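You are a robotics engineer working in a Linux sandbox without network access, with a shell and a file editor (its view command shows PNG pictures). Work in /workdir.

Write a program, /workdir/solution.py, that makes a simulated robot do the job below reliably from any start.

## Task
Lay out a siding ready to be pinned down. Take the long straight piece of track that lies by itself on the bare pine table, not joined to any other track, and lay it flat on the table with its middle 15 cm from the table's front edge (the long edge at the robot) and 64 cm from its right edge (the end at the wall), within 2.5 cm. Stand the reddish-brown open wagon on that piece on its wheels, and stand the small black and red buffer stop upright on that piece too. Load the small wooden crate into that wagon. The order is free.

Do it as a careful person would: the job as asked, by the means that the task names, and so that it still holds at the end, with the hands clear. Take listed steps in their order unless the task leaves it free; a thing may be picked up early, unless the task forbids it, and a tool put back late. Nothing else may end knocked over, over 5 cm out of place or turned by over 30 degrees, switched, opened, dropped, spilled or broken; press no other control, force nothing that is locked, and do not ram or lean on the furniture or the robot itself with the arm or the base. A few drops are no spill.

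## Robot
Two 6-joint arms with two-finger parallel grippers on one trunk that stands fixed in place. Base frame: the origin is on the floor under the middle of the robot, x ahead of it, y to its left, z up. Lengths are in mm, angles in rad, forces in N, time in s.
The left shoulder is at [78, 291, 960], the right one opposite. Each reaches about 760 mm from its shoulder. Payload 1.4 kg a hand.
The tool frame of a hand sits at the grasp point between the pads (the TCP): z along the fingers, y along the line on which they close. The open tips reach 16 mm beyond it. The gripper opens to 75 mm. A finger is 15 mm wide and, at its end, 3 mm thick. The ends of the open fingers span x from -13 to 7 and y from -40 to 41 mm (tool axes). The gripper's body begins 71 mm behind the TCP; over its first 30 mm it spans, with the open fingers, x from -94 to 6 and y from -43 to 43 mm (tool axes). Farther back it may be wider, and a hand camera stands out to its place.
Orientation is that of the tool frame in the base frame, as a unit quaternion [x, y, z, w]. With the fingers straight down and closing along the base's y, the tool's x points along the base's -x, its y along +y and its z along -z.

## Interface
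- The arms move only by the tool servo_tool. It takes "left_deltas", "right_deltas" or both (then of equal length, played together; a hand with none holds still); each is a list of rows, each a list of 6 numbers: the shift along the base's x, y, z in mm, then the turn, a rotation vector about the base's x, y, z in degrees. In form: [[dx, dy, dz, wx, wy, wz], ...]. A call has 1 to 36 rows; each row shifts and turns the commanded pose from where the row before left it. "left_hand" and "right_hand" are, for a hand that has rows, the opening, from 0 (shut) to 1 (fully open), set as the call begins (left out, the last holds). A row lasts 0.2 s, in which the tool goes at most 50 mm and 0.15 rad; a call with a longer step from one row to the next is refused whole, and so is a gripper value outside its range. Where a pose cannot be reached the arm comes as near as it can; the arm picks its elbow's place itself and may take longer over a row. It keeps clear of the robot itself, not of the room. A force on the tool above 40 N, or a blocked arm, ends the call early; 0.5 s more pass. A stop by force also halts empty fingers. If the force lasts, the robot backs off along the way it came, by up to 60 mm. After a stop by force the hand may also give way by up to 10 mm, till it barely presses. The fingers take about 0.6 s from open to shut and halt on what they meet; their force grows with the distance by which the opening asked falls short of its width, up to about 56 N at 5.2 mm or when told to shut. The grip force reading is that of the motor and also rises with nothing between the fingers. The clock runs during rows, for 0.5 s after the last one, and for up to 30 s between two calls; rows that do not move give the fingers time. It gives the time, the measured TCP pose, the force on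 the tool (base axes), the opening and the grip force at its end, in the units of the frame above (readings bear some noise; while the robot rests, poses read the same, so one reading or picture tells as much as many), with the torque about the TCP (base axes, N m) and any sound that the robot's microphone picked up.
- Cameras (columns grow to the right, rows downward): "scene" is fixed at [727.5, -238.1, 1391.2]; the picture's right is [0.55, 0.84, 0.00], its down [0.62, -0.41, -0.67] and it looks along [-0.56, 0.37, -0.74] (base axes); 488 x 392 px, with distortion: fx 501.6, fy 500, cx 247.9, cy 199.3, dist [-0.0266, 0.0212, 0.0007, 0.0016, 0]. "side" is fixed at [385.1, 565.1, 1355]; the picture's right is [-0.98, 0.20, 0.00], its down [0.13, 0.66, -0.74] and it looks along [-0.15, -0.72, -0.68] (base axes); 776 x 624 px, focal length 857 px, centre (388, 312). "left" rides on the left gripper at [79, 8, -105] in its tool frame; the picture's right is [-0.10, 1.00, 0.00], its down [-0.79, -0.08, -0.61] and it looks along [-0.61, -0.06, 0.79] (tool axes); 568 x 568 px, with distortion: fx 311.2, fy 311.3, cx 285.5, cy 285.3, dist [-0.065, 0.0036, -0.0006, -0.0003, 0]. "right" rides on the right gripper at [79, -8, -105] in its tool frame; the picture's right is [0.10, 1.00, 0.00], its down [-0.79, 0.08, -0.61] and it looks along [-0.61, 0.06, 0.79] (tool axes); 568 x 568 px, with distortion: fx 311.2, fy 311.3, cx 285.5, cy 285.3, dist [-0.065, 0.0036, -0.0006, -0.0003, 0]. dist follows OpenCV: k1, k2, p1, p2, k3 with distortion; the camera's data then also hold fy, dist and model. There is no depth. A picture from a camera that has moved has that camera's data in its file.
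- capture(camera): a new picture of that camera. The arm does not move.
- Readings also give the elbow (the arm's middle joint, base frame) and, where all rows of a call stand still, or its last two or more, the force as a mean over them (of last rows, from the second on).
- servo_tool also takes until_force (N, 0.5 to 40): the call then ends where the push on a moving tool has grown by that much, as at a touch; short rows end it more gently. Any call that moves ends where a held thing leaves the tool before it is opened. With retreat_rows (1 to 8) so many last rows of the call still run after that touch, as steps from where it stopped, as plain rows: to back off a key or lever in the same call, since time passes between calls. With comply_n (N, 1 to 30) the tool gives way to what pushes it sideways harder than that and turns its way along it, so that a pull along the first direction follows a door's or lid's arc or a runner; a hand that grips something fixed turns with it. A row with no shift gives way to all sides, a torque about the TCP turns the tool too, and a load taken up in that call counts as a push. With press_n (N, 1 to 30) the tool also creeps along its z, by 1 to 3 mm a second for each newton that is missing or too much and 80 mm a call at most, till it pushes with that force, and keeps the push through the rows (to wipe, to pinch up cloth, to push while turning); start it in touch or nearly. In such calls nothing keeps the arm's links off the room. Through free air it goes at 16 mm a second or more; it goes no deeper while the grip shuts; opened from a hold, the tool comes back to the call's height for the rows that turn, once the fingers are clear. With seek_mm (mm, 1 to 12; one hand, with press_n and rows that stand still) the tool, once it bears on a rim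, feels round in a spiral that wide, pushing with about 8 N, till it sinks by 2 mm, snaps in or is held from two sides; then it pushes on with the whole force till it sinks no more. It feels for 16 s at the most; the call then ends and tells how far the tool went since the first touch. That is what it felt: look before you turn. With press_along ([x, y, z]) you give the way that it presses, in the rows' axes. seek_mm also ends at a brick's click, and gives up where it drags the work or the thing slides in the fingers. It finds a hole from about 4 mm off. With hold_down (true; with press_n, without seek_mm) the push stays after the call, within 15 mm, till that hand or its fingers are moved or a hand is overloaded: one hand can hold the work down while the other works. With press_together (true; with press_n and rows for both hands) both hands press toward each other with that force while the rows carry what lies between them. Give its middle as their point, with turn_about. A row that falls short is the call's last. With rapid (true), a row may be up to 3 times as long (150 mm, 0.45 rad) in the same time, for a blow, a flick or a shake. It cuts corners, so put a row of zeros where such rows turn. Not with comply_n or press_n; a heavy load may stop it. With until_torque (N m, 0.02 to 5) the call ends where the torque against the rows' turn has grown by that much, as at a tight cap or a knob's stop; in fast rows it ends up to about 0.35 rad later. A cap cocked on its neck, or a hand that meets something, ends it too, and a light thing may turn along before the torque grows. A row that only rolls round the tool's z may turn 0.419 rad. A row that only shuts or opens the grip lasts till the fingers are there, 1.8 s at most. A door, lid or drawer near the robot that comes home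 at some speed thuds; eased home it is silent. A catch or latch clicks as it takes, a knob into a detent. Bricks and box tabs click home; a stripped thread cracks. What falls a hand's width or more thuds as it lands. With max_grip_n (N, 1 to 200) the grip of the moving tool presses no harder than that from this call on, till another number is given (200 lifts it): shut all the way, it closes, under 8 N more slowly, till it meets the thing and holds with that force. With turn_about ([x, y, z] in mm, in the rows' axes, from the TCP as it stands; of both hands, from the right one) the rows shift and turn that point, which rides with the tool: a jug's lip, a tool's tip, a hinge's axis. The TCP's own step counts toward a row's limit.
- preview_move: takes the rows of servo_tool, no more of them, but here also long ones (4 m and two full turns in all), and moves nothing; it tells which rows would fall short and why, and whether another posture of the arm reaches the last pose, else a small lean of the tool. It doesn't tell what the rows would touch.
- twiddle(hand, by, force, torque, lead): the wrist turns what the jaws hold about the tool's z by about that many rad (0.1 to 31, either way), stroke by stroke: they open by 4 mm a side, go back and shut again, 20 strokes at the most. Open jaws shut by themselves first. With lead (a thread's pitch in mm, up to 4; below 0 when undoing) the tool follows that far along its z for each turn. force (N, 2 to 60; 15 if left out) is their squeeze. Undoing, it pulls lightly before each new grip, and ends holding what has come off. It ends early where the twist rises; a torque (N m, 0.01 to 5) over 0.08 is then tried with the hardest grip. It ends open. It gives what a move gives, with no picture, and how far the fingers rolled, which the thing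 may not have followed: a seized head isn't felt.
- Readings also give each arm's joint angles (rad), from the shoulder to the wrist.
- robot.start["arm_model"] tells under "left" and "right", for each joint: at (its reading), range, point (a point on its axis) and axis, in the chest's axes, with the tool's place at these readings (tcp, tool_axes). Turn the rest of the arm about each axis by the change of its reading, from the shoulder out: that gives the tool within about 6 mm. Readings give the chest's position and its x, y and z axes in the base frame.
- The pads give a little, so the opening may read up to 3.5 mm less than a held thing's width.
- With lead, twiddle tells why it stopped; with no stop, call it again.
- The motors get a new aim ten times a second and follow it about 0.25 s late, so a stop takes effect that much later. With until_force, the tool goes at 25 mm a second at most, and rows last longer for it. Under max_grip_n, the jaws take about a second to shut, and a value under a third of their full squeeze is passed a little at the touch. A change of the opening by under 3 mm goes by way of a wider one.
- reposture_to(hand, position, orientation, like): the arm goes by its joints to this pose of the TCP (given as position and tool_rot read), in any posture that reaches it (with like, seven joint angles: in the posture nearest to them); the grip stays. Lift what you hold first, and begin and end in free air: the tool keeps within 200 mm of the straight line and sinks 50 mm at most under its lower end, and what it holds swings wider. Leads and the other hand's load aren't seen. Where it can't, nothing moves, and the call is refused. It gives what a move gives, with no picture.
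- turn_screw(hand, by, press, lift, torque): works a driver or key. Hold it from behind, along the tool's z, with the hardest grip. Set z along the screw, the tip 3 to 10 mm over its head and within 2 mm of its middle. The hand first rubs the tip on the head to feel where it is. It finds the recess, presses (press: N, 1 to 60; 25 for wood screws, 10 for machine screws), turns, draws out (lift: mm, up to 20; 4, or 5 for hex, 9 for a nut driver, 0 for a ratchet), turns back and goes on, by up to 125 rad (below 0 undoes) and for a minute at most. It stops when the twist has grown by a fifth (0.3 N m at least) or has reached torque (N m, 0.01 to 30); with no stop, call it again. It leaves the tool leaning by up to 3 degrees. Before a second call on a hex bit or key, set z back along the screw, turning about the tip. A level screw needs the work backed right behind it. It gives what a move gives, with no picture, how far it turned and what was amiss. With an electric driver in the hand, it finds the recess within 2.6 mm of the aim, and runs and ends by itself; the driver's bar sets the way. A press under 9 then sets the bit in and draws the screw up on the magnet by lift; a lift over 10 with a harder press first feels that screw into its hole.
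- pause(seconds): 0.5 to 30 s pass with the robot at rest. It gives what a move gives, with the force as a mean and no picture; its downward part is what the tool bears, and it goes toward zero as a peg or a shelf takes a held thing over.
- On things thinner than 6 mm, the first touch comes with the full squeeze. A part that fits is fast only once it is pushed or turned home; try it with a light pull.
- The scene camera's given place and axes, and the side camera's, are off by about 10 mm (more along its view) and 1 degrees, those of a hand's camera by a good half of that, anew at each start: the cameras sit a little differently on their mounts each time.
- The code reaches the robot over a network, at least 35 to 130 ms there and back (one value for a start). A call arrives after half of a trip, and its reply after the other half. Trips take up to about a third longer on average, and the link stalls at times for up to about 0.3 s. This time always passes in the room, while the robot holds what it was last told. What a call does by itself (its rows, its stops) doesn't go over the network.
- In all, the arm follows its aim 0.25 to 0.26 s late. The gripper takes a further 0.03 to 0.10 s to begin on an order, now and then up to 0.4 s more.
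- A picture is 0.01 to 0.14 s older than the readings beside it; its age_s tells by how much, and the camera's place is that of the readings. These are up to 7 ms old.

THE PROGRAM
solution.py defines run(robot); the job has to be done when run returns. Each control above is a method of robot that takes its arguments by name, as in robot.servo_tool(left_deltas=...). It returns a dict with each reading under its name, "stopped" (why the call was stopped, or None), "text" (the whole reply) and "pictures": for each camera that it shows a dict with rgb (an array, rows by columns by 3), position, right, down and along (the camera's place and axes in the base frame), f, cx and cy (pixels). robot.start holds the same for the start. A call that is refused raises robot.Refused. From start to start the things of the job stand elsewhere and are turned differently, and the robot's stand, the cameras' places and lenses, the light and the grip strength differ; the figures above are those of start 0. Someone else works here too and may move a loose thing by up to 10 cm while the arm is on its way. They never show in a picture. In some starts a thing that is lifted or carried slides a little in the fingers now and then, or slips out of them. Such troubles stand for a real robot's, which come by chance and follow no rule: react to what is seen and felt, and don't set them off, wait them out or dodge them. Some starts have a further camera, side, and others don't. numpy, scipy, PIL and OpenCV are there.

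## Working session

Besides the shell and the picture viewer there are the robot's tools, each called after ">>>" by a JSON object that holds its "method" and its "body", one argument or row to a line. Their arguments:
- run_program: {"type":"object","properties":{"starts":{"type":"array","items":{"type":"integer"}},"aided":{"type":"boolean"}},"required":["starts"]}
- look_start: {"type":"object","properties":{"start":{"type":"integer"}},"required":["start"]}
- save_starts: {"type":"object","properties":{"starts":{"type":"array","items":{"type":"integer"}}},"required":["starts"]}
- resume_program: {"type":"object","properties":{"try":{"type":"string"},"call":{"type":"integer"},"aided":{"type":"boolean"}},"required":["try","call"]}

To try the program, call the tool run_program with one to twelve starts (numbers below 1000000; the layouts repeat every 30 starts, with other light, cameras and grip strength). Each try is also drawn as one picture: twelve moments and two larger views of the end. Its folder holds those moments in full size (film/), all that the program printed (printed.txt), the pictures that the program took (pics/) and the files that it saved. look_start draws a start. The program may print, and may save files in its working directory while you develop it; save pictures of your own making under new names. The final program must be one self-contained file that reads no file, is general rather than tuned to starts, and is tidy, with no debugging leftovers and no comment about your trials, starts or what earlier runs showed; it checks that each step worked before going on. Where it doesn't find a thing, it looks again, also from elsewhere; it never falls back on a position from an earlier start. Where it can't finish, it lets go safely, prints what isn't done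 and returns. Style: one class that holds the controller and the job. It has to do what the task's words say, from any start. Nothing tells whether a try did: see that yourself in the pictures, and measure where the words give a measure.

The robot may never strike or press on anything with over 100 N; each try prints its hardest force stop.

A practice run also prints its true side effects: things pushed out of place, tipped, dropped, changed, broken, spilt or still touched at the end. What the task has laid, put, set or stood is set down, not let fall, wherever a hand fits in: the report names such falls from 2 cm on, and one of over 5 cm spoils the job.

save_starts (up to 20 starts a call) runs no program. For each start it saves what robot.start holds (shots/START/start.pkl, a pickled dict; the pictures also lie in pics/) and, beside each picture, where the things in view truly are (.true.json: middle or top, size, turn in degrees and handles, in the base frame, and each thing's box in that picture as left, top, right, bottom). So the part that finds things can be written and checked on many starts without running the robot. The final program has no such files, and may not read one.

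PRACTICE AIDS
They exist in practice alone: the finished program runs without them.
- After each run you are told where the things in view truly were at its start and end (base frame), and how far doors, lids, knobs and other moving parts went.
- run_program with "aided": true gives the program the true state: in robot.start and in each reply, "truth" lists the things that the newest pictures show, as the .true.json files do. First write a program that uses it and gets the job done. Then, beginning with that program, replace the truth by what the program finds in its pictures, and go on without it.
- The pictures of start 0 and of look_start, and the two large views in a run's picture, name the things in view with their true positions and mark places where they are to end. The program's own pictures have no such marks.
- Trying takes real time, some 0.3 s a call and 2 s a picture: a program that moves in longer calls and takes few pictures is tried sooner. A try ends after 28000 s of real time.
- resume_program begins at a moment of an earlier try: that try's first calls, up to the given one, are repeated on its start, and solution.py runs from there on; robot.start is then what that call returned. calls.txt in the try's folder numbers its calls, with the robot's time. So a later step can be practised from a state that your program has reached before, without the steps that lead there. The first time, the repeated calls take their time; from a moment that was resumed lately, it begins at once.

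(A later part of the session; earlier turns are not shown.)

View /workdir/m.png

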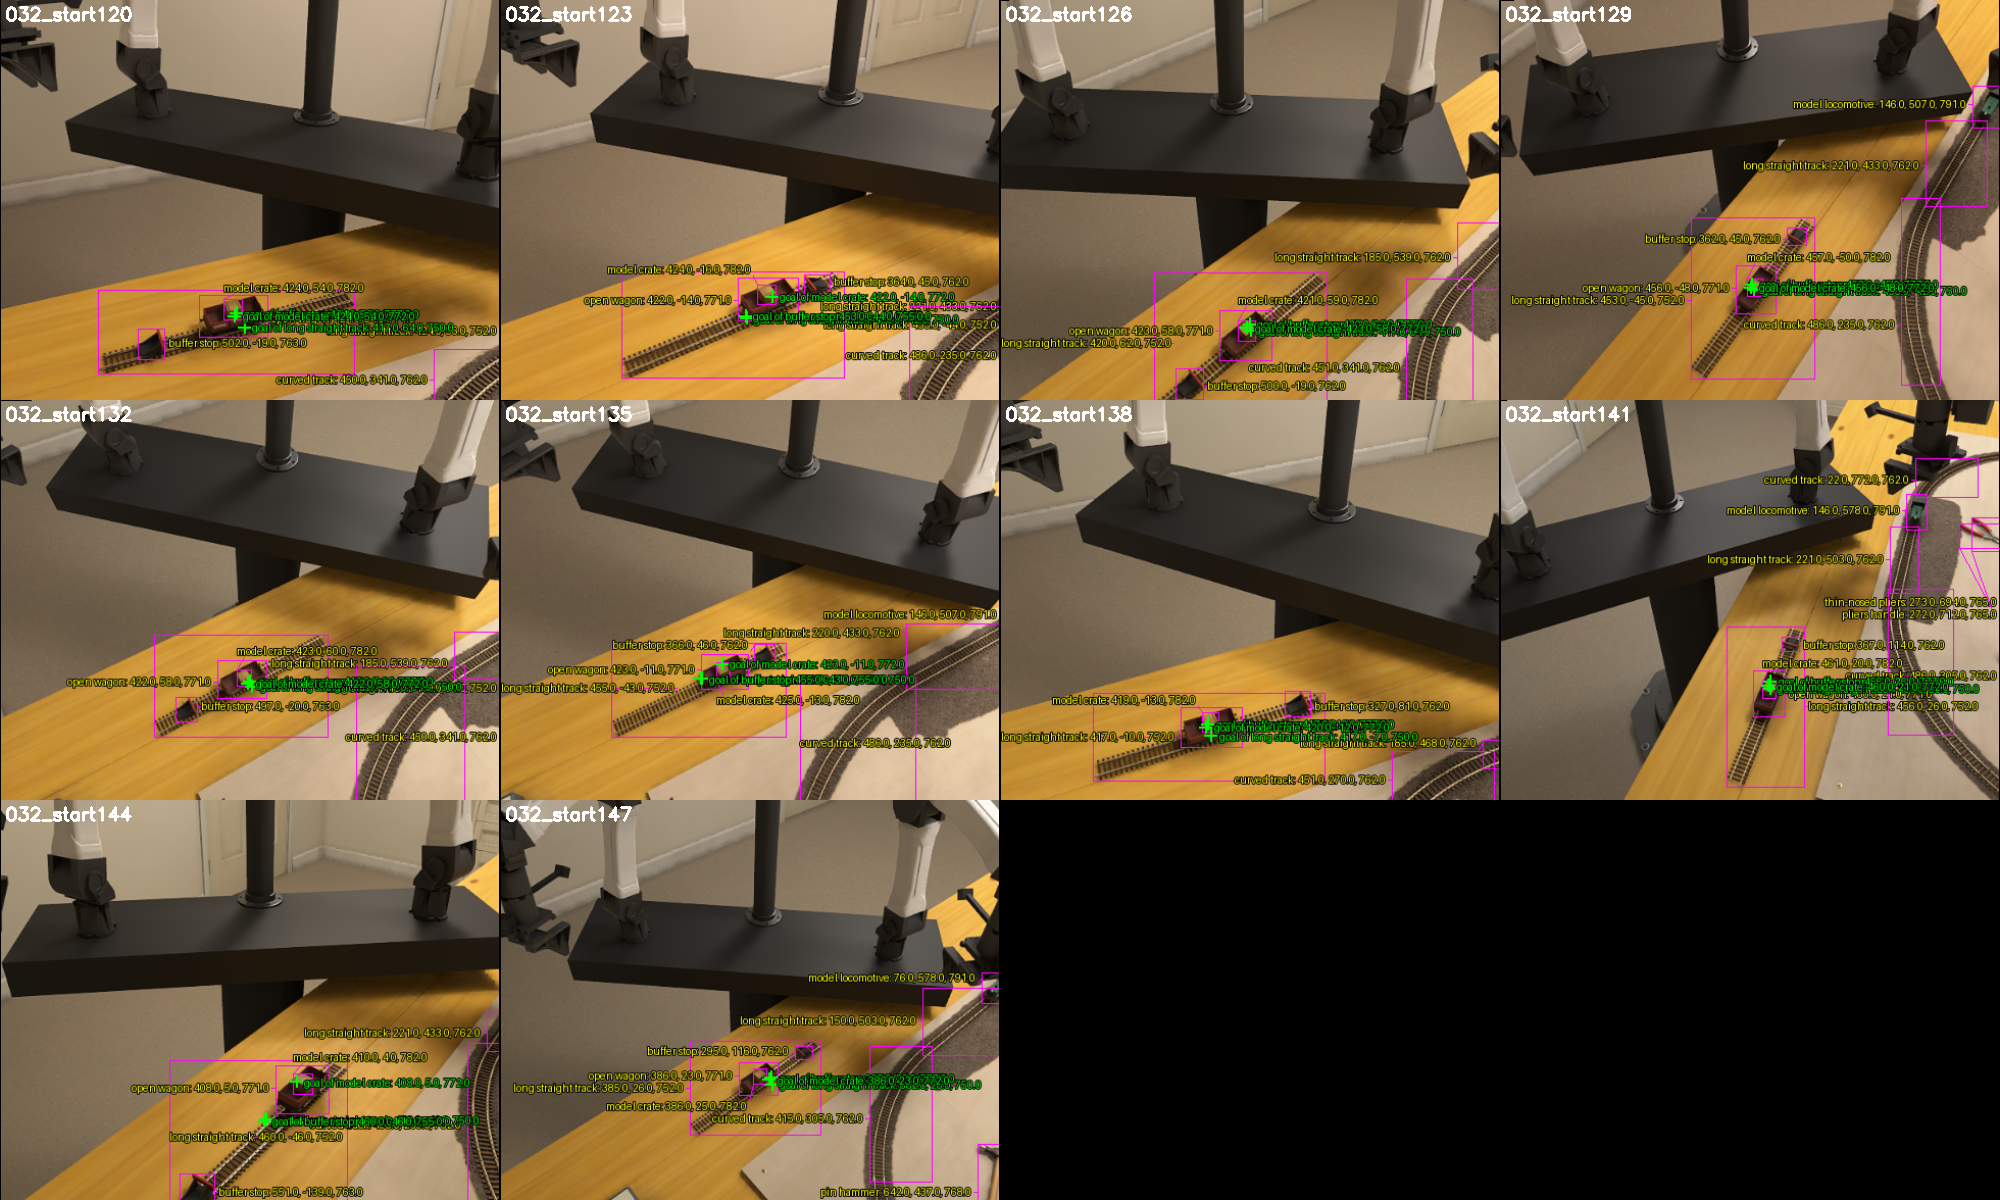

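>>> {"method": "run_program", "body": {
  "starts": [211,214,217,220,223,226,229,232,235,238],
  "aided": false
}}

```text
start 211: the program ran to its end; ended at 299 s after 178 calls; force stops 0; side effects: none; picture: runs/033_start211/film.png
truly, at the start (base frame, mm): long straight track middle [410.0, -42.0, 752.0], turned -45.0 degrees; table front strip top [124.0, 336.0, 750.0], turned -45.0 degrees; open wagon middle [503.0, -18.0, 766.0], turned 80.0 degrees; buffer stop middle [391.0, 115.0, 759.0], turned 153.0 degrees; model crate middle [593.0, -50.0, 758.0], turned -41.0 degrees; brown wagon bed top [503.0, -18.0, 767.0], turned 80.0 degrees; curved track middle [521.0, 270.0, 762.0], turned -22.0 degrees; long straight track middle [256.0, 468.0, 762.0], turned -45.0 degrees
truly, at the end (base frame, mm): long straight track middle [490.0, -12.0, 752.0], turned -45.0 degrees; table front strip top [124.0, 336.0, 750.0], turned -45.0 degrees; open wagon middle [495.0, -17.0, 771.0], turned 135.0 degrees; buffer stop middle [399.0, 78.0, 762.0], turned 135.0 degrees; model crate middle [493.0, -17.0, 782.0], turned -134.0 degrees; brown wagon bed top [495.0, -17.0, 772.0], turned 135.0 degrees; long straight track middle [256.0, 468.0, 762.0], turned -45.0 degrees; model locomotive middle [182.0, 542.0, 791.0], turned -45.0 degrees; thin-nosed pliers middle [309.0, 659.0, 765.0], turned 17.0 degrees; pliers handle middle [307.0, 677.0, 765.0], turned to 11.0 degrees (shut 11.0, open 0.0); curved track middle [521.0, 270.0, 762.0], turned -22.0 degrees; curved track middle [57.0, 736.0, 762.0], turned -67.0 degrees
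truly, parts that move: pliers handle turns from 11 (shut) to 0 (open) degrees: 11 at the start, 11 to 11 on the way, 11 at the end; speed knob turns from 0 (shut) to 270 (open) degrees: 0 at the start, 0 to 0 on the way, 0 at the end; direction switch turns from -22 (shut) to 22 (open) degrees: -22 at the start, -22 to -22 on the way, -22 at the end; front wheels turns from 0 (shut) to 360 (open) degrees: 0 at the start, -1.9 to 11.9 on the way, -1.9 at the end; rear wheels turns from 0 (shut) to 360 (open) degrees: -25.3 at the start, -26.6 to -0 on the way, -26.6 at the end; front wheels turns from 0 (shut) to 360 (open) degrees: 11.9 at the start, 11.9 to 11.9 on the way, 11.9 at the end; front wheels turns from 0 (shut) to 360 (open) degrees: -0 at the start, -0 to -0 on the way, -0 at the end
The siding is laid out.

start 214: the program ran to its end; ended at 321 s after 201 calls; force stops 0; side effects: none; picture: runs/033_start214/film.png
truly, at the start (base frame, mm): long straight track middle [339.0, -42.0, 752.0], turned -45.0 degrees; open wagon middle [339.0, 48.0, 766.0], turned -59.0 degrees; buffer stop middle [264.0, 105.0, 759.0], turned -11.0 degrees; model crate middle [431.0, 19.0, 758.0], turned -89.0 degrees; brown wagon bed top [339.0, 48.0, 767.0], turned -59.0 degrees; curved track middle [450.0, 270.0, 762.0], turned -22.0 degrees; long straight track middle [185.0, 468.0, 762.0], turned -45.0 degrees; pin hammer middle [677.0, 402.0, 768.0], turned -21.0 degrees
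truly, at the end (base frame, mm): long straight track middle [420.0, -10.0, 752.0], turned -45.0 degrees; open wagon middle [384.0, 25.0, 771.0], turned -45.0 degrees; buffer stop middle [328.0, 82.0, 762.0], turned -44.0 degrees; model crate middle [385.0, 25.0, 782.0], turned -44.0 degrees; brown wagon bed top [384.0, 25.0, 772.0], turned -45.0 degrees; long straight track middle [185.0, 468.0, 762.0], turned -45.0 degrees; model locomotive middle [111.0, 542.0, 791.0], turned -45.0 degrees; thin-nosed pliers middle [238.0, 659.0, 765.0], turned 17.0 degrees; pliers handle middle [237.0, 677.0, 765.0], turned to 11.0 degrees (shut 11.0, open 0.0); curved track middle [450.0, 270.0, 762.0], turned -22.0 degrees; pin hammer middle [677.0, 402.0, 768.0], turned -21.0 degrees; curved track middle [-14.0, 736.0, 762.0], turned -67.0 degrees
truly, parts that move: pliers handle turns from 11 (shut) to 0 (open) degrees: 11 at the start, 11 to 11 on the way, 11 at the end; speed knob turns from 0 (shut) to 270 (open) degrees: 0 at the start, 0 to 0 on the way, 0 at the end; direction switch turns from -22 (shut) to 22 (open) degrees: -22 at the start, -22 to -22 on the way, -22 at the end; rear wheels turns from 0 (shut) to 360 (open) degrees: -16.9 at the start, -40.4 to -16.9 on the way, -40.4 at the end; front wheels turns from 0 (shut) to 360 (open) degrees: 6.6 at the start, 6 to 6.6 on the way, 6 at the end
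The siding is laid out.

start 217: the program ran to its end; ended at 325 s after 208 calls; force stops 0; side effects: none; picture: runs/033_start217/film.png
truly, at the start (base frame, mm): long straight track middle [375.0, -78.0, 752.0], turned -45.0 degrees; open wagon middle [515.0, -18.0, 766.0], turned -164.0 degrees; buffer stop middle [354.0, 77.0, 759.0], turned -14.0 degrees; model crate middle [504.0, -122.0, 758.0], turned 146.0 degrees; brown wagon bed top [515.0, -18.0, 767.0], turned -164.0 degrees; curved track middle [486.0, 235.0, 762.0], turned -22.0 degrees; long straight track middle [220.0, 433.0, 762.0], turned -45.0 degrees; pin hammer middle [712.0, 367.0, 768.0], turned -21.0 degrees; model locomotive middle [146.0, 507.0, 791.0], turned -45.0 degrees
truly, at the end (base frame, mm): long straight track middle [454.0, -42.0, 752.0], turned -45.0 degrees; open wagon middle [461.0, -49.0, 771.0], turned 135.0 degrees; buffer stop middle [367.0, 45.0, 762.0], turned -45.0 degrees; model crate middle [459.0, -50.0, 782.0], turned 134.0 degrees; brown wagon bed top [461.0, -49.0, 772.0], turned 135.0 degrees; long straight track middle [220.0, 433.0, 762.0], turned -45.0 degrees; model locomotive middle [146.0, 507.0, 791.0], turned -45.0 degrees; thin-nosed pliers middle [273.0, 624.0, 765.0], turned 17.0 degrees; pliers handle middle [272.0, 642.0, 765.0], turned to 11.0 degrees (shut 11.0, open 0.0); curved track middle [21.0, 701.0, 762.0], turned -67.0 degrees; curved track middle [486.0, 235.0, 762.0], turned -22.0 degrees; pin packet middle [489.0, 687.0, 765.0]
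truly, parts that move: pliers handle turns from 11 (shut) to 0 (open) degrees: 11 at the start, 11 to 11 on the way, 11 at the end; speed knob turns from 0 (shut) to 270 (open) degrees: 0 at the start, 0 to 0 on the way, 0 at the end; direction switch turns from -22 (shut) to 22 (open) degrees: -22 at the start, -22 to -22 on the way, -22 at the end; front wheels turns from 0 (shut) to 360 (open) degrees: 0 at the start, 0 to 13.4 on the way, 13.4 at the end; rear wheels turns from 0 (shut) to 360 (open) degrees: 0 at the start, -14.6 to 0 on the way, -14.6 at the end
The siding is laid out.

start 220: the program ran to its end; ended at 317 s after 192 calls; force stops 0; side effects: none; picture: runs/033_start220/film.png
truly, at the start (base frame, mm): long straight track middle [339.0, -42.0, 752.0], turned -45.0 degrees; open wagon middle [465.0, 1.0, 766.0], turned 154.0 degrees; buffer stop middle [269.0, 122.0, 759.0], turned 93.0 degrees; model crate middle [525.0, -44.0, 758.0], turned -44.0 degrees; brown wagon bed top [465.0, 1.0, 767.0], turned 154.0 degrees; curved track middle [451.0, 270.0, 762.0], turned -22.0 degrees; long straight track middle [185.0, 468.0, 762.0], turned -45.0 degrees; track tester middle [718.0, -39.0, 758.0], turned -31.0 degrees
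truly, at the end (base frame, mm): long straight track middle [418.0, -7.0, 752.0], turned -45.0 degrees; open wagon middle [421.0, -10.0, 771.0], turned 135.0 degrees; buffer stop middle [329.0, 82.0, 762.0], turned 135.0 degrees; model crate middle [420.0, -11.0, 782.0], turned -45.0 degrees; brown wagon bed top [421.0, -10.0, 772.0], turned 135.0 degrees; long straight track middle [185.0, 468.0, 762.0], turned -45.0 degrees; model locomotive middle [111.0, 542.0, 791.0], turned -45.0 degrees; thin-nosed pliers middle [238.0, 659.0, 765.0], turned 17.0 degrees; pliers handle middle [237.0, 677.0, 765.0], turned to 11.0 degrees (shut 11.0, open 0.0); curved track middle [451.0, 270.0, 762.0], turned -22.0 degrees; pin hammer middle [677.0, 402.0, 768.0], turned -21.0 degrees; curved track middle [-14.0, 736.0, 762.0], turned -67.0 degrees
truly, parts that move: pliers handle turns from 11 (shut) to 0 (open) degrees: 11 at the start, 11 to 11 on the way, 11 at the end; speed knob turns from 0 (shut) to 270 (open) degrees: 0 at the start, 0 to 0 on the way, 0 at the end; direction switch turns from -22 (shut) to 22 (open) degrees: -22 at the start, -22 to -22 on the way, -22 at the end; front wheels turns from 0 (shut) to 360 (open) degrees: -20.6 at the start, -20.6 to -20.6 on the way, -20.6 at the end; rear wheels turns from 0 (shut) to 360 (open) degrees: -7.7 at the start, -7.7 to -7.7 on the way, -7.7 at the end
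The siding is laid out.

start 223: the program ran to its end; ended at 299 s after 170 calls; force stops 0; side effects: none; picture: runs/033_start223/film.png
truly, at the start (base frame, mm): long straight track middle [339.0, -42.0, 752.0], turned -45.0 degrees; open wagon middle [349.0, 43.0, 766.0], turned 80.0 degrees; buffer stop middle [294.0, 95.0, 759.0], turned -123.0 degrees; model crate middle [484.0, -8.0, 758.0], turned -62.0 degrees; brown wagon bed top [349.0, 43.0, 767.0], turned 80.0 degrees; curved track middle [451.0, 270.0, 762.0], turned -22.0 degrees; pin hammer middle [677.0, 402.0, 768.0], turned -21.0 degrees; long straight track middle [185.0, 468.0, 762.0], turned -45.0 degrees; track tester middle [718.0, -39.0, 758.0], turned -31.0 degrees
truly, at the end (base frame, mm): long straight track middle [420.0, -10.0, 752.0], turned -45.0 degrees; open wagon middle [386.0, 23.0, 771.0], turned 135.0 degrees; buffer stop middle [329.0, 79.0, 762.0], turned -45.0 degrees; model crate middle [385.0, 21.0, 782.0], turned -47.0 degrees; brown wagon bed top [386.0, 23.0, 772.0], turned 135.0 degrees; long straight track middle [185.0, 468.0, 762.0], turned -45.0 degrees; model locomotive middle [111.0, 542.0, 791.0], turned -45.0 degrees; curved track middle [451.0, 270.0, 762.0], turned -22.0 degrees; pin hammer middle [677.0, 402.0, 768.0], turned -21.0 degrees; pin packet middle [454.0, 722.0, 765.0]; curved track middle [-14.0, 736.0, 762.0], turned -67.0 degrees
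truly, parts that move: speed knob turns from 0 (shut) to 270 (open) degrees: 0 at the start, 0 to 0 on the way, 0 at the end; direction switch turns from -22 (shut) to 22 (open) degrees: -22 at the start, -22 to -22 on the way, -22 at the end; rear wheels turns from 0 (shut) to 360 (open) degrees: -1.8 at the start, -1.8 to 8.2 on the way, 8.2 at the end; front wheels turns from 0 (shut) to 360 (open) degrees: 14.6 at the start, 14.6 to 33.1 on the way, 33.1 at the end
The siding is laid out.

start 226: the program ran to its end; ended at 326 s after 189 calls; force stops 0; side effects: none; picture: runs/033_start226/film.png
truly, at the start (base frame, mm): long straight track middle [339.0, -42.0, 752.0], turned -45.0 degrees; open wagon middle [447.0, -13.0, 766.0], turned 111.0 degrees; buffer stop middle [267.0, 187.0, 759.0], turned -41.0 degrees; model crate middle [534.0, 35.0, 758.0], turned 68.0 degrees; brown wagon bed top [447.0, -13.0, 767.0], turned 111.0 degrees; curved track middle [451.0, 270.0, 762.0], turned -22.0 degrees; long straight track middle [185.0, 468.0, 762.0], turned -45.0 degrees; pin hammer middle [677.0, 402.0, 768.0], turned -21.0 degrees; speed knob middle [747.0, -218.0, 804.0], turned to 0.0 degrees (shut 0.0, open 270.0); track tester middle [718.0, -39.0, 758.0], turned -31.0 degrees; model locomotive middle [111.0, 542.0, 791.0], turned -45.0 degrees; train controller middle [764.0, -226.0, 773.0], turned -45.0 degrees
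truly, at the end (base frame, mm): long straight track middle [415.0, -6.0, 752.0], turned -45.0 degrees; open wagon middle [419.0, -11.0, 771.0], turned 135.0 degrees; buffer stop middle [324.0, 81.0, 763.0], turned -44.0 degrees; model crate middle [415.0, -8.0, 782.0], turned -44.0 degrees; brown wagon bed top [419.0, -11.0, 772.0], turned 135.0 degrees; long straight track middle [185.0, 468.0, 762.0], turned -45.0 degrees; model locomotive middle [111.0, 542.0, 791.0], turned -45.0 degrees; thin-nosed pliers middle [238.0, 659.0, 765.0], turned 17.0 degrees; curved track middle [451.0, 270.0, 762.0], turned -22.0 degrees; curved track middle [-14.0, 736.0, 762.0], turned -67.0 degrees
truly, parts that move: speed knob turns from 0 (shut) to 270 (open) degrees: 0 at the start, 0 to 0 on the way, 0 at the end; direction switch turns from -22 (shut) to 22 (open) degrees: -22 at the start, -22 to -22 on the way, -22 at the end; front wheels turns from 0 (shut) to 360 (open) degrees: 4.8 at the start, 4.8 to 4.8 on the way, 4.8 at the end; rear wheels turns from 0 (shut) to 360 (open) degrees: 4.1 at the start, 4.1 to 4.1 on the way, 4.1 at the end; pliers handle turns from 11 (shut) to 0 (open) degrees: 11 at the start, 11 to 11 on the way, 11 at the end
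The siding is laid out.

start 229: the program ran to its end; ended at 272 s after 161 calls; force stops 0; side effects: none; picture: runs/033_start229/film.png
truly, at the start (base frame, mm): long straight track middle [375.0, -78.0, 752.0], turned -45.0 degrees; open wagon middle [354.0, 53.0, 766.0], turned 126.0 degrees; buffer stop middle [264.0, 136.0, 759.0], turned 86.0 degrees; model crate middle [559.0, -35.0, 758.0], turned -38.0 degrees; brown wagon bed top [354.0, 53.0, 767.0], turned 126.0 degrees; curved track middle [486.0, 235.0, 762.0], turned -22.0 degrees; long straight track middle [220.0, 433.0, 762.0], turned -45.0 degrees; model locomotive middle [146.0, 507.0, 791.0], turned -45.0 degrees
truly, at the end (base frame, mm): long straight track middle [454.0, -41.0, 752.0], turned -45.0 degrees; open wagon middle [421.0, -8.0, 771.0], turned 135.0 degrees; buffer stop middle [365.0, 48.0, 762.0], turned 136.0 degrees; model crate middle [421.0, -8.0, 782.0], turned -134.0 degrees; brown wagon bed top [421.0, -8.0, 772.0], turned 135.0 degrees; long straight track middle [220.0, 433.0, 762.0], turned -45.0 degrees; model locomotive middle [146.0, 507.0, 791.0], turned -45.0 degrees; curved track middle [486.0, 235.0, 762.0], turned -22.0 degrees
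truly, parts that move: speed knob turns from 0 (shut) to 270 (open) degrees: 0 at the start, 0 to 0 on the way, 0 at the end; direction switch turns from -22 (shut) to 22 (open) degrees: -22 at the start, -22 to -22 on the way, -22 at the end; pliers handle turns from 11 (shut) to 0 (open) degrees: 11 at the start, 11 to 11 on the way, 11 at the end
The siding is laid out.

start 232: the program ran to its end; ended at 290 s after 197 calls; force stops 0; side effects: none; picture: runs/033_start232/film.png
truly, at the start (base frame, mm): long straight track middle [339.0, 28.0, 752.0], turned -45.0 degrees; open wagon middle [445.0, 100.0, 766.0], turned -75.0 degrees; buffer stop middle [341.0, 100.0, 759.0], turned 92.0 degrees; model crate middle [522.0, 67.0, 758.0], turned -19.0 degrees; brown wagon bed top [445.0, 100.0, 767.0], turned -75.0 degrees; curved track middle [450.0, 341.0, 762.0], turned -22.0 degrees; long straight track middle [185.0, 539.0, 762.0], turned -45.0 degrees; pin hammer middle [677.0, 473.0, 768.0], turned -21.0 degrees
truly, at the end (base frame, mm): long straight track middle [418.0, 59.0, 752.0], turned -45.0 degrees; open wagon middle [420.0, 58.0, 771.0], turned -45.0 degrees; buffer stop middle [330.0, 149.0, 763.0], turned 134.0 degrees; model crate middle [420.0, 56.0, 782.0], turned -49.0 degrees; brown wagon bed top [420.0, 58.0, 772.0], turned -45.0 degrees; long straight track middle [185.0, 539.0, 762.0], turned -45.0 degrees; model locomotive middle [111.0, 613.0, 791.0], turned -45.0 degrees; curved track middle [450.0, 341.0, 762.0], turned -22.0 degrees; pin hammer middle [677.0, 473.0, 768.0], turned -21.0 degrees
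truly, parts that move: speed knob turns from 0 (shut) to 270 (open) degrees: 0 at the start, 0 to 0 on the way, 0 at the end; direction switch turns from -22 (shut) to 22 (open) degrees: -22 at the start, -22 to -22 on the way, -22 at the end; rear wheels turns from 0 (shut) to 360 (open) degrees: -18.6 at the start, -18.6 to -18.6 on the way, -18.6 at the end; front wheels turns from 0 (shut) to 360 (open) degrees: -6.4 at the start, -6.4 to -6.4 on the way, -6.4 at the end
Trouble: the buffer stop is not where it was
The siding is laid out.

start 235: the program ran to its end; ended at 317 s after 195 calls; force stops 0; side effects: none; picture: runs/033_start235/film.png
truly, at the start (base frame, mm): long straight track middle [339.0, -42.0, 752.0], turned -45.0 degrees; open wagon middle [464.0, -38.0, 766.0], turned -150.0 degrees; buffer stop middle [270.0, 168.0, 759.0], turned 110.0 degrees; model crate middle [396.0, -8.0, 758.0], turned -121.0 degrees; brown wagon bed top [464.0, -38.0, 767.0], turned -150.0 degrees; curved track middle [451.0, 270.0, 762.0], turned -22.0 degrees; long straight track middle [185.0, 468.0, 762.0], turned -45.0 degrees; pin hammer middle [677.0, 402.0, 768.0], turned -21.0 degrees; track tester middle [718.0, -39.0, 758.0], turned -31.0 degrees; speed knob middle [747.0, -218.0, 804.0], turned to 0.0 degrees (shut 0.0, open 270.0); train controller middle [764.0, -226.0, 773.0], turned -45.0 degrees
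truly, at the end (base frame, mm): long straight track middle [417.0, -5.0, 752.0], turned -45.0 degrees; open wagon middle [421.0, -10.0, 771.0], turned 135.0 degrees; buffer stop middle [326.0, 86.0, 762.0], turned 135.0 degrees; model crate middle [419.0, -11.0, 782.0], turned -135.0 degrees; brown wagon bed top [421.0, -10.0, 772.0], turned 135.0 degrees; long straight track middle [185.0, 468.0, 762.0], turned -45.0 degrees; model locomotive middle [111.0, 542.0, 791.0], turned -45.0 degrees; thin-nosed pliers middle [238.0, 659.0, 765.0], turned 17.0 degrees; pliers handle middle [237.0, 677.0, 765.0], turned to 11.0 degrees (shut 11.0, open 0.0); curved track middle [451.0, 270.0, 762.0], turned -22.0 degrees; pin hammer middle [677.0, 402.0, 768.0], turned -21.0 degrees; pin packet middle [454.0, 722.0, 765.0]; curved track middle [-14.0, 736.0, 762.0], turned -67.0 degrees
truly, parts that move: speed knob turns from 0 (shut) to 270 (open) degrees: 0 at the start, 0 to 0 on the way, 0 at the end; pliers handle turns from 11 (shut) to 0 (open) degrees: 11 at the start, 11 to 11 on the way, 11 at the end; direction switch turns from -22 (shut) to 22 (open) degrees: -22 at the start, -22 to -22 on the way, -22 at the end; front wheels turns from 0 (shut) to 360 (open) degrees: 0 at the start, 0 to 15.1 on the way, 15.1 at the end; rear wheels turns from 0 (shut) to 360 (open) degrees: 0 at the start, -20 to 0 on the way, -20 at the end
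The siding is laid out.

start 238: the program ran to its end; ended at 309 s after 194 calls; force stops 0; side effects: none; picture: runs/033_start238/film.png
truly, at the start (base frame, mm): long straight track middle [375.0, -78.0, 752.0], turned -45.0 degrees; open wagon middle [374.0, 30.0, 766.0], turned -7.0 degrees; buffer stop middle [433.0, 95.0, 759.0], turned -50.0 degrees; model crate middle [468.0, -37.0, 758.0], turned -116.0 degrees; brown wagon bed top [374.0, 30.0, 767.0], turned -7.0 degrees; curved track middle [486.0, 235.0, 762.0], turned -22.0 degrees; long straight track middle [221.0, 433.0, 762.0], turned -45.0 degrees
truly, at the end (base frame, mm): long straight track middle [457.0, -44.0, 752.0], turned -45.0 degrees; open wagon middle [424.0, -11.0, 771.0], turned -45.0 degrees; buffer stop middle [367.0, 44.0, 763.0], turned -48.0 degrees; model crate middle [424.0, -11.0, 782.0], turned -136.0 degrees; brown wagon bed top [424.0, -11.0, 772.0], turned -45.0 degrees; long straight track middle [221.0, 433.0, 762.0], turned -45.0 degrees; model locomotive middle [146.0, 507.0, 791.0], turned -45.0 degrees; curved track middle [486.0, 235.0, 762.0], turned -22.0 degrees
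truly, parts that move: speed knob turns from 0 (shut) to 270 (open) degrees: 0 at the start, 0 to 0 on the way, 0 at the end; direction switch turns from -22 (shut) to 22 (open) degrees: -22 at the start, -22 to -22 on the way, -22 at the end; pliers handle turns from 11 (shut) to 0 (open) degrees: 11 at the start, 11 to 11 on the way, 11 at the end; front wheels turns from 0 (shut) to 360 (open) degrees: -0 at the start, -0 to -0 on the way, -0 at the end; front wheels turns from 0 (shut) to 360 (open) degrees: -3.6 at the start, -3.6 to -3.6 on the way, -3.6 at the end; rear wheels turns from 0 (shut) to 360 (open) degrees: -0 at the start, -0 to -0 on the way, -0 at the end; rear wheels turns from 0 (shut) to 360 (open) degrees: -0 at the start, -0 to -0 on the way, -0 at the end; rear wheels turns from 0 (shut) to 360 (open) degrees: -12.6 at the start, -12.6 to -12.6 on the way, -12.6 at the end
The siding is laid out.
```

>>> {"method": "run_program", "body": {
  "starts": [302,305,308,311,314,317,320,323,326,329],
  "aided": false
}}

```text
start 302: the program ran to its end; ended at 377 s after 225 calls; force stops 0; side effects: none; picture: runs/034_start302/film.png
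truly, at the start (base frame, mm): long straight track middle [410.0, -42.0, 752.0], turned -45.0 degrees; table front strip top [124.0, 336.0, 750.0], turned -45.0 degrees; open wagon middle [598.0, -7.0, 766.0], turned 10.0 degrees; buffer stop middle [501.0, 100.0, 759.0], turned 85.0 degrees; model crate middle [548.0, -84.0, 758.0], turned -85.0 degrees; brown wagon bed top [598.0, -7.0, 767.0], turned 10.0 degrees; curved track middle [521.0, 270.0, 762.0], turned -22.0 degrees; long straight track middle [256.0, 468.0, 762.0], turned -45.0 degrees
truly, at the end (base frame, mm): long straight track middle [482.0, -4.0, 752.0], turned -45.0 degrees; table front strip top [124.0, 336.0, 750.0], turned -45.0 degrees; open wagon middle [496.0, -17.0, 771.0], turned -45.0 degrees; buffer stop middle [401.0, 78.0, 762.0], turned 133.0 degrees; model crate middle [496.0, -17.0, 782.0], turned -45.0 degrees; brown wagon bed top [496.0, -17.0, 772.0], turned -45.0 degrees; long straight track middle [256.0, 468.0, 762.0], turned -45.0 degrees; model locomotive middle [182.0, 542.0, 791.0], turned -45.0 degrees; thin-nosed pliers middle [309.0, 659.0, 765.0], turned 17.0 degrees; pliers handle middle [307.0, 677.0, 765.0], turned to 11.0 degrees (shut 11.0, open 0.0); curved track middle [521.0, 270.0, 762.0], turned -22.0 degrees
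truly, parts that move: pliers handle turns from 11 (shut) to 0 (open) degrees: 11 at the start, 11 to 11 on the way, 11 at the end; speed knob turns from 0 (shut) to 270 (open) degrees: 0 at the start, 0 to 0 on the way, 0 at the end; direction switch turns from -22 (shut) to 22 (open) degrees: -22 at the start, -22 to -22 on the way, -22 at the end; rear wheels turns from 0 (shut) to 360 (open) degrees: 0 at the start, -22.1 to 5.2 on the way, -22 at the end; front wheels turns from 0 (shut) to 360 (open) degrees: 0 at the start, -18.8 to 0 on the way, -18.6 at the end
The siding is laid out.

start 305: the program ran to its end; ended at 335 s after 187 calls; force stops 0; side effects: none; picture: runs/034_start305/film.png
truly, at the start (base frame, mm): long straight track middle [339.0, -42.0, 752.0], turned -45.0 degrees; open wagon middle [410.0, 51.0, 766.0], turned -77.0 degrees; buffer stop middle [235.0, 192.0, 759.0], turned -163.0 degrees; model crate middle [495.0, -76.0, 758.0], turned -135.0 degrees; brown wagon bed top [410.0, 51.0, 767.0], turned -77.0 degrees; curved track middle [450.0, 270.0, 762.0], turned -22.0 degrees; long straight track middle [185.0, 468.0, 762.0], turned -45.0 degrees; track tester middle [718.0, -39.0, 758.0], turned -31.0 degrees
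truly, at the end (base frame, mm): long straight track middle [417.0, -9.0, 752.0], turned -45.0 degrees; open wagon middle [421.0, -16.0, 771.0], turned -44.0 degrees; buffer stop middle [328.0, 79.0, 762.0], turned 136.0 degrees; model crate middle [424.0, -17.0, 782.0], turned -134.0 degrees; brown wagon bed top [421.0, -16.0, 772.0], turned -44.0 degrees; long straight track middle [185.0, 468.0, 762.0], turned -45.0 degrees; model locomotive middle [111.0, 542.0, 791.0], turned -45.0 degrees; curved track middle [450.0, 270.0, 762.0], turned -22.0 degrees; pin hammer middle [677.0, 402.0, 768.0], turned -21.0 degrees
truly, parts that move: speed knob turns from 0 (shut) to 270 (open) degrees: 0 at the start, 0 to 0 on the way, 0 at the end; direction switch turns from -22 (shut) to 22 (open) degrees: -22 at the start, -22 to -22 on the way, -22 at the end; front wheels turns from 0 (shut) to 360 (open) degrees: 0.1 at the start, -5.4 to 0.1 on the way, -5.4 at the end; rear wheels turns from 0 (shut) to 360 (open) degrees: -9 at the start, -49.1 to -9 on the way, -49.1 at the end
The siding is laid out.

start 308: the program ran to its end; ended at 339 s after 205 calls; force stops 0; side effects: none; picture: runs/034_start308/film.png
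truly, at the start (base frame, mm): long straight track middle [375.0, -78.0, 752.0], turned -45.0 degrees; open wagon middle [507.0, -12.0, 766.0], turned -136.0 degrees; buffer stop middle [390.0, 57.0, 759.0], turned 39.0 degrees; model crate middle [455.0, -66.0, 758.0], turned 161.0 degrees; brown wagon bed top [507.0, -12.0, 767.0], turned -136.0 degrees; curved track middle [486.0, 235.0, 762.0], turned -22.0 degrees; long straight track middle [221.0, 433.0, 762.0], turned -45.0 degrees
truly, at the end (base frame, mm): long straight track middle [456.0, -43.0, 752.0], turned -45.0 degrees; open wagon middle [424.0, -13.0, 771.0], turned -45.0 degrees; buffer stop middle [366.0, 46.0, 762.0], turned -46.0 degrees; model crate middle [424.0, -13.0, 782.0], turned 136.0 degrees; brown wagon bed top [424.0, -13.0, 772.0], turned -45.0 degrees; long straight track middle [221.0, 433.0, 762.0], turned -45.0 degrees; model locomotive middle [146.0, 507.0, 791.0], turned -45.0 degrees; thin-nosed pliers middle [273.0, 623.0, 765.0], turned 17.0 degrees; pliers handle middle [272.0, 641.0, 765.0], turned to 11.0 degrees (shut 11.0, open 0.0); curved track middle [486.0, 235.0, 762.0], turned -22.0 degrees; curved track middle [22.0, 701.0, 762.0], turned -67.0 degrees
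truly, parts that move: pliers handle turns from 11 (shut) to 0 (open) degrees: 11 at the start, 11 to 11 on the way, 11 at the end; speed knob turns from 0 (shut) to 270 (open) degrees: 0 at the start, 0 to 0 on the way, 0 at the end; direction switch turns from -22 (shut) to 22 (open) degrees: -22 at the start, -22 to -22 on the way, -22 at the end; front wheels turns from 0 (shut) to 360 (open) degrees: 0 at the start, 0 to 0 on the way, 0 at the end; rear wheels turns from 0 (shut) to 360 (open) degrees: 0 at the start, 0 to 8.6 on the way, 8.6 at the end
The siding is laid out.

start 311: the program ran to its end; ended at 362 s after 216 calls; force stops 0; side effects: none; picture: runs/034_start311/film.png
truly, at the start (base frame, mm): long straight track middle [339.0, -42.0, 752.0], turned -45.0 degrees; open wagon middle [431.0, 36.0, 766.0], turned -81.0 degrees; buffer stop middle [372.0, 122.0, 759.0], turned 8.0 degrees; model crate middle [442.0, -74.0, 758.0], turned 57.0 degrees; brown wagon bed top [431.0, 36.0, 767.0], turned -81.0 degrees; curved track middle [451.0, 270.0, 762.0], turned -22.0 degrees; long straight track middle [185.0, 468.0, 762.0], turned -45.0 degrees; track tester middle [718.0, -39.0, 758.0], turned -31.0 degrees
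truly, at the end (base frame, mm): long straight track middle [418.0, -9.0, 752.0], turned -45.0 degrees; open wagon middle [423.0, -14.0, 771.0], turned -45.0 degrees; buffer stop middle [326.0, 84.0, 763.0], turned 137.0 degrees; model crate middle [426.0, -16.0, 782.0], turned 45.0 degrees; brown wagon bed top [423.0, -14.0, 772.0], turned -45.0 degrees; long straight track middle [185.0, 468.0, 762.0], turned -45.0 degrees; curved track middle [451.0, 270.0, 762.0], turned -22.0 degrees
truly, parts that move: speed knob turns from 0 (shut) to 270 (open) degrees: 0 at the start, 0 to 0 on the way, 0 at the end; direction switch turns from -22 (shut) to 22 (open) degrees: -22 at the start, -22 to -22 on the way, -22 at the end; front wheels turns from 0 (shut) to 360 (open) degrees: -1.4 at the start, -1.4 to 212.1 on the way, 212.1 at the end; rear wheels turns from 0 (shut) to 360 (open) degrees: 25.2 at the start, 3.3 to 25.2 on the way, 3.3 at the end; pliers handle turns from 11 (shut) to 0 (open) degrees: 11 at the start, 11 to 11 on the way, 11 at the end
Trouble: the buffer stop is not where it was
The siding is laid out.

start 314: the program ran to its end; ended at 282 s after 160 calls; force stops 0; side effects: none; picture: runs/034_start314/film.png
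truly, at the start (base frame, mm): long straight track middle [339.0, -42.0, 752.0], turned -45.0 degrees; open wagon middle [433.0, -18.0, 766.0], turned 136.0 degrees; buffer stop middle [332.0, 166.0, 759.0], turned 53.0 degrees; model crate middle [489.0, 19.0, 758.0], turned 68.0 degrees; brown wagon bed top [433.0, -18.0, 767.0], turned 136.0 degrees; curved track middle [450.0, 270.0, 762.0], turned -22.0 degrees; long straight track middle [185.0, 468.0, 762.0], turned -45.0 degrees; track tester middle [718.0, -39.0, 758.0], turned -31.0 degrees
truly, at the end (base frame, mm): long straight track middle [419.0, -6.0, 752.0], turned -45.0 degrees; open wagon middle [423.0, -10.0, 771.0], turned 135.0 degrees; buffer stop middle [331.0, 82.0, 762.0], turned 136.0 degrees; model crate middle [422.0, -11.0, 782.0], turned 45.0 degrees; brown wagon bed top [423.0, -10.0, 772.0], turned 135.0 degrees; long straight track middle [185.0, 468.0, 762.0], turned -45.0 degrees; curved track middle [450.0, 270.0, 762.0], turned -22.0 degrees
truly, parts that move: speed knob turns from 0 (shut) to 270 (open) degrees: 0 at the start, 0 to 0 on the way, 0 at the end; direction switch turns from -22 (shut) to 22 (open) degrees: -22 at the start, -22 to -22 on the way, -22 at the end; rear wheels turns from 0 (shut) to 360 (open) degrees: -0.6 at the start, -0.6 to -0.1 on the way, -0.1 at the end; front wheels turns from 0 (shut) to 360 (open) degrees: -22.9 at the start, -35.6 to -22.9 on the way, -35.6 at the end
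Trouble: the track has moved
The siding is laid out.

start 317: the program ran to its end; ended at 313 s after 196 calls; force stops 0; side effects: none; picture: runs/034_start317/film.png
truly, at the start (base frame, mm): long straight track middle [339.0, -42.0, 752.0], turned -45.0 degrees; open wagon middle [403.0, 74.0, 766.0], turned -89.0 degrees; buffer stop middle [296.0, 81.0, 759.0], turned -157.0 degrees; model crate middle [527.0, 12.0, 758.0], turned -51.0 degrees; brown wagon bed top [403.0, 74.0, 767.0], turned -89.0 degrees; curved track middle [450.0, 270.0, 762.0], turned -22.0 degrees; long straight track middle [185.0, 468.0, 762.0], turned -45.0 degrees
truly, at the end (base frame, mm): long straight track middle [420.0, -4.0, 752.0], turned -45.0 degrees; open wagon middle [388.0, 27.0, 771.0], turned -45.0 degrees; buffer stop middle [329.0, 83.0, 763.0], turned 131.0 degrees; model crate middle [387.0, 27.0, 782.0], turned -43.0 degrees; brown wagon bed top [388.0, 27.0, 772.0], turned -45.0 degrees; long straight track middle [185.0, 468.0, 762.0], turned -45.0 degrees; model locomotive middle [111.0, 542.0, 791.0], turned -45.0 degrees; thin-nosed pliers middle [238.0, 659.0, 765.0], turned 17.0 degrees; curved track middle [450.0, 270.0, 762.0], turned -22.0 degrees
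truly, parts that move: speed knob turns from 0 (shut) to 270 (open) degrees: 0 at the start, 0 to 0 on the way, 0 at the end; direction switch turns from -22 (shut) to 22 (open) degrees: -22 at the start, -22 to -22 on the way, -22 at the end; front wheels turns from 0 (shut) to 360 (open) degrees: -14.7 at the start, -15 to -13.8 on the way, -13.8 at the end; rear wheels turns from 0 (shut) to 360 (open) degrees: -20.3 at the start, -40.9 to -20.3 on the way, -40.9 at the end
The siding is laid out.

start 320: the program ran to its end; ended at 293 s after 183 calls; force stops 0; side effects: none; picture: runs/034_start320/film.png
truly, at the start (base frame, mm): long straight track middle [339.0, -42.0, 752.0], turned -45.0 degrees; open wagon middle [390.0, 86.0, 766.0], turned 69.0 degrees; buffer stop middle [217.0, 131.0, 759.0], turned 104.0 degrees; model crate middle [472.0, -58.0, 758.0], turned -26.0 degrees; brown wagon bed top [390.0, 86.0, 767.0], turned 69.0 degrees; curved track middle [451.0, 270.0, 762.0], turned -22.0 degrees; long straight track middle [185.0, 468.0, 762.0], turned -45.0 degrees; pin hammer middle [677.0, 402.0, 768.0], turned -21.0 degrees
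truly, at the end (base frame, mm): long straight track middle [418.0, -7.0, 752.0], turned -45.0 degrees; open wagon middle [385.0, 26.0, 771.0], turned 135.0 degrees; buffer stop middle [328.0, 84.0, 762.0], turned 136.0 degrees; model crate middle [386.0, 25.0, 782.0], turned -45.0 degrees; brown wagon bed top [385.0, 26.0, 772.0], turned 135.0 degrees; long straight track middle [185.0, 468.0, 762.0], turned -45.0 degrees; curved track middle [451.0, 270.0, 762.0], turned -22.0 degrees; pin hammer middle [677.0, 402.0, 768.0], turned -21.0 degrees; pin packet middle [454.0, 722.0, 765.0]
truly, parts that move: speed knob turns from 0 (shut) to 270 (open) degrees: 0 at the start, 0 to 0 on the way, 0 at the end; direction switch turns from -22 (shut) to 22 (open) degrees: -22 at the start, -22 to -22 on the way, -22 at the end; rear wheels turns from 0 (shut) to 360 (open) degrees: 1.9 at the start, 1.9 to 6.8 on the way, 6.8 at the end; front wheels turns from 0 (shut) to 360 (open) degrees: 7.7 at the start, 7.7 to 7.7 on the way, 7.7 at the end
The siding is laid out.

start 323: the program ran to its end; ended at 617 s after 401 calls; force stops 0; side effects: none; picture: runs/034_start323/film.png
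truly, at the start (base frame, mm): long straight track middle [375.0, -78.0, 752.0], turned -45.0 degrees; open wagon middle [402.0, 88.0, 766.0], turned 29.0 degrees; buffer stop middle [351.0, 190.0, 759.0], turned -60.0 degrees; model crate middle [534.0, -99.0, 758.0], turned 85.0 degrees; brown wagon bed top [402.0, 88.0, 767.0], turned 29.0 degrees; curved track middle [486.0, 235.0, 762.0], turned -22.0 degrees; long straight track middle [220.0, 433.0, 762.0], turned -45.0 degrees
truly, at the end (base frame, mm): long straight track middle [456.0, -44.0, 752.0], turned -45.0 degrees; open wagon middle [460.0, -47.0, 771.0], turned -46.0 degrees; buffer stop middle [371.0, 45.0, 763.0], turned 133.0 degrees; model crate middle [461.0, -47.0, 782.0], turned 44.0 degrees; brown wagon bed top [460.0, -47.0, 772.0], turned -46.0 degrees; long straight track middle [220.0, 433.0, 762.0], turned -45.0 degrees; model locomotive middle [146.0, 507.0, 791.0], turned -45.0 degrees; curved track middle [486.0, 235.0, 762.0], turned -22.0 degrees; curved track middle [21.0, 701.0, 762.0], turned -67.0 degrees; pin hammer middle [712.0, 367.0, 768.0], turned -21.0 degrees
truly, parts that move: speed knob turns from 0 (shut) to 270 (open) degrees: 0 at the start, 0 to 0 on the way, 0 at the end; direction switch turns from -22 (shut) to 22 (open) degrees: -22 at the start, -22 to -22 on the way, -22 at the end; front wheels turns from 0 (shut) to 360 (open) degrees: -0.9 at the start, -20.4 to -0 on the way, -0 at the end; rear wheels turns from 0 (shut) to 360 (open) degrees: -4.5 at the start, -25.7 to -0 on the way, -0 at the end; pliers handle turns from 11 (shut) to 0 (open) degrees: 11 at the start, 11 to 11 on the way, 11 at the end
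The siding is laid out.

start 326: the program ran to its end; ended at 328 s after 202 calls; force stops 0; side effects: none; picture: runs/034_start326/film.png
truly, at the start (base frame, mm): long straight track middle [339.0, -42.0, 752.0], turned -45.0 degrees; open wagon middle [470.0, -17.0, 766.0], turned -147.0 degrees; buffer stop middle [441.0, 29.0, 759.0], turned -41.0 degrees; model crate middle [397.0, -13.0, 758.0], turned -139.0 degrees; brown wagon bed top [470.0, -17.0, 767.0], turned -147.0 degrees; rear wheels middle [486.0, -7.0, 756.0], turned to 0.0 degrees (shut 0.0, open 360.0); curved track middle [450.0, 270.0, 762.0], turned -22.0 degrees; long straight track middle [185.0, 468.0, 762.0], turned -45.0 degrees
truly, at the end (base frame, mm): long straight track middle [418.0, -5.0, 752.0], turned -45.0 degrees; open wagon middle [476.0, -62.0, 771.0], turned 135.0 degrees; buffer stop middle [332.0, 82.0, 762.0], turned 136.0 degrees; model crate middle [478.0, -64.0, 782.0], turned 137.0 degrees; brown wagon bed top [476.0, -62.0, 772.0], turned 135.0 degrees; long straight track middle [185.0, 468.0, 762.0], turned -45.0 degrees; model locomotive middle [111.0, 542.0, 791.0], turned -45.0 degrees; curved track middle [450.0, 270.0, 762.0], turned -22.0 degrees
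truly, parts that move: rear wheels turns from 0 (shut) to 360 (open) degrees: 0 at the start, -19.9 to 0.6 on the way, -18.8 at the end; speed knob turns from 0 (shut) to 270 (open) degrees: 0 at the start, 0 to 0 on the way, 0 at the end; direction switch turns from -22 (shut) to 22 (open) degrees: -22 at the start, -22 to -22 on the way, -22 at the end; front wheels turns from 0 (shut) to 360 (open) degrees: 0 at the start, -66 to 0 on the way, -66 at the end; pliers handle turns from 11 (shut) to 0 (open) degrees: 11 at the start, 11 to 11 on the way, 11 at the end
The siding is laid out.

start 329: the program ran to its end; ended at 284 s after 174 calls; force stops 0; side effects: none; picture: runs/034_start329/film.png
truly, at the start (base frame, mm): long straight track middle [375.0, -7.0, 752.0], turned -45.0 degrees; open wagon middle [387.0, 57.0, 766.0], turned -69.0 degrees; buffer stop middle [335.0, 239.0, 759.0], turned -129.0 degrees; model crate middle [479.0, -26.0, 758.0], turned -153.0 degrees; brown wagon bed top [387.0, 57.0, 767.0], turned -69.0 degrees; curved track middle [486.0, 305.0, 762.0], turned -22.0 degrees; long straight track middle [221.0, 503.0, 762.0], turned -45.0 degrees; pin hammer middle [712.0, 437.0, 768.0], turned -21.0 degrees
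truly, at the end (base frame, mm): long straight track middle [453.0, 27.0, 752.0], turned -45.0 degrees; open wagon middle [422.0, 59.0, 771.0], turned -45.0 degrees; buffer stop middle [364.0, 116.0, 762.0], turned 135.0 degrees; model crate middle [422.0, 59.0, 782.0], turned -135.0 degrees; brown wagon bed top [422.0, 59.0, 772.0], turned -45.0 degrees; long straight track middle [221.0, 503.0, 762.0], turned -45.0 degrees; thin-nosed pliers middle [273.0, 694.0, 765.0], turned 17.0 degrees; curved track middle [486.0, 305.0, 762.0], turned -22.0 degrees; pliers handle middle [272.0, 712.0, 765.0], turned to 11.0 degrees (shut 11.0, open 0.0)
truly, parts that move: pliers handle turns from 11 (shut) to 0 (open) degrees: 11 at the start, 11 to 11 on the way, 11 at the end; speed knob turns from 0 (shut) to 270 (open) degrees: 0 at the start, 0 to 0 on the way, 0 at the end; direction switch turns from -22 (shut) to 22 (open) degrees: -22 at the start, -22 to -22 on the way, -22 at the end; front wheels turns from 0 (shut) to 360 (open) degrees: 20.7 at the start, 20.7 to 41.3 on the way, 41.3 at the end; rear wheels turns from 0 (shut) to 360 (open) degrees: -21.3 at the start, -35.6 to -21.3 on the way, -35.6 at the end
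The siding is laid out.
```

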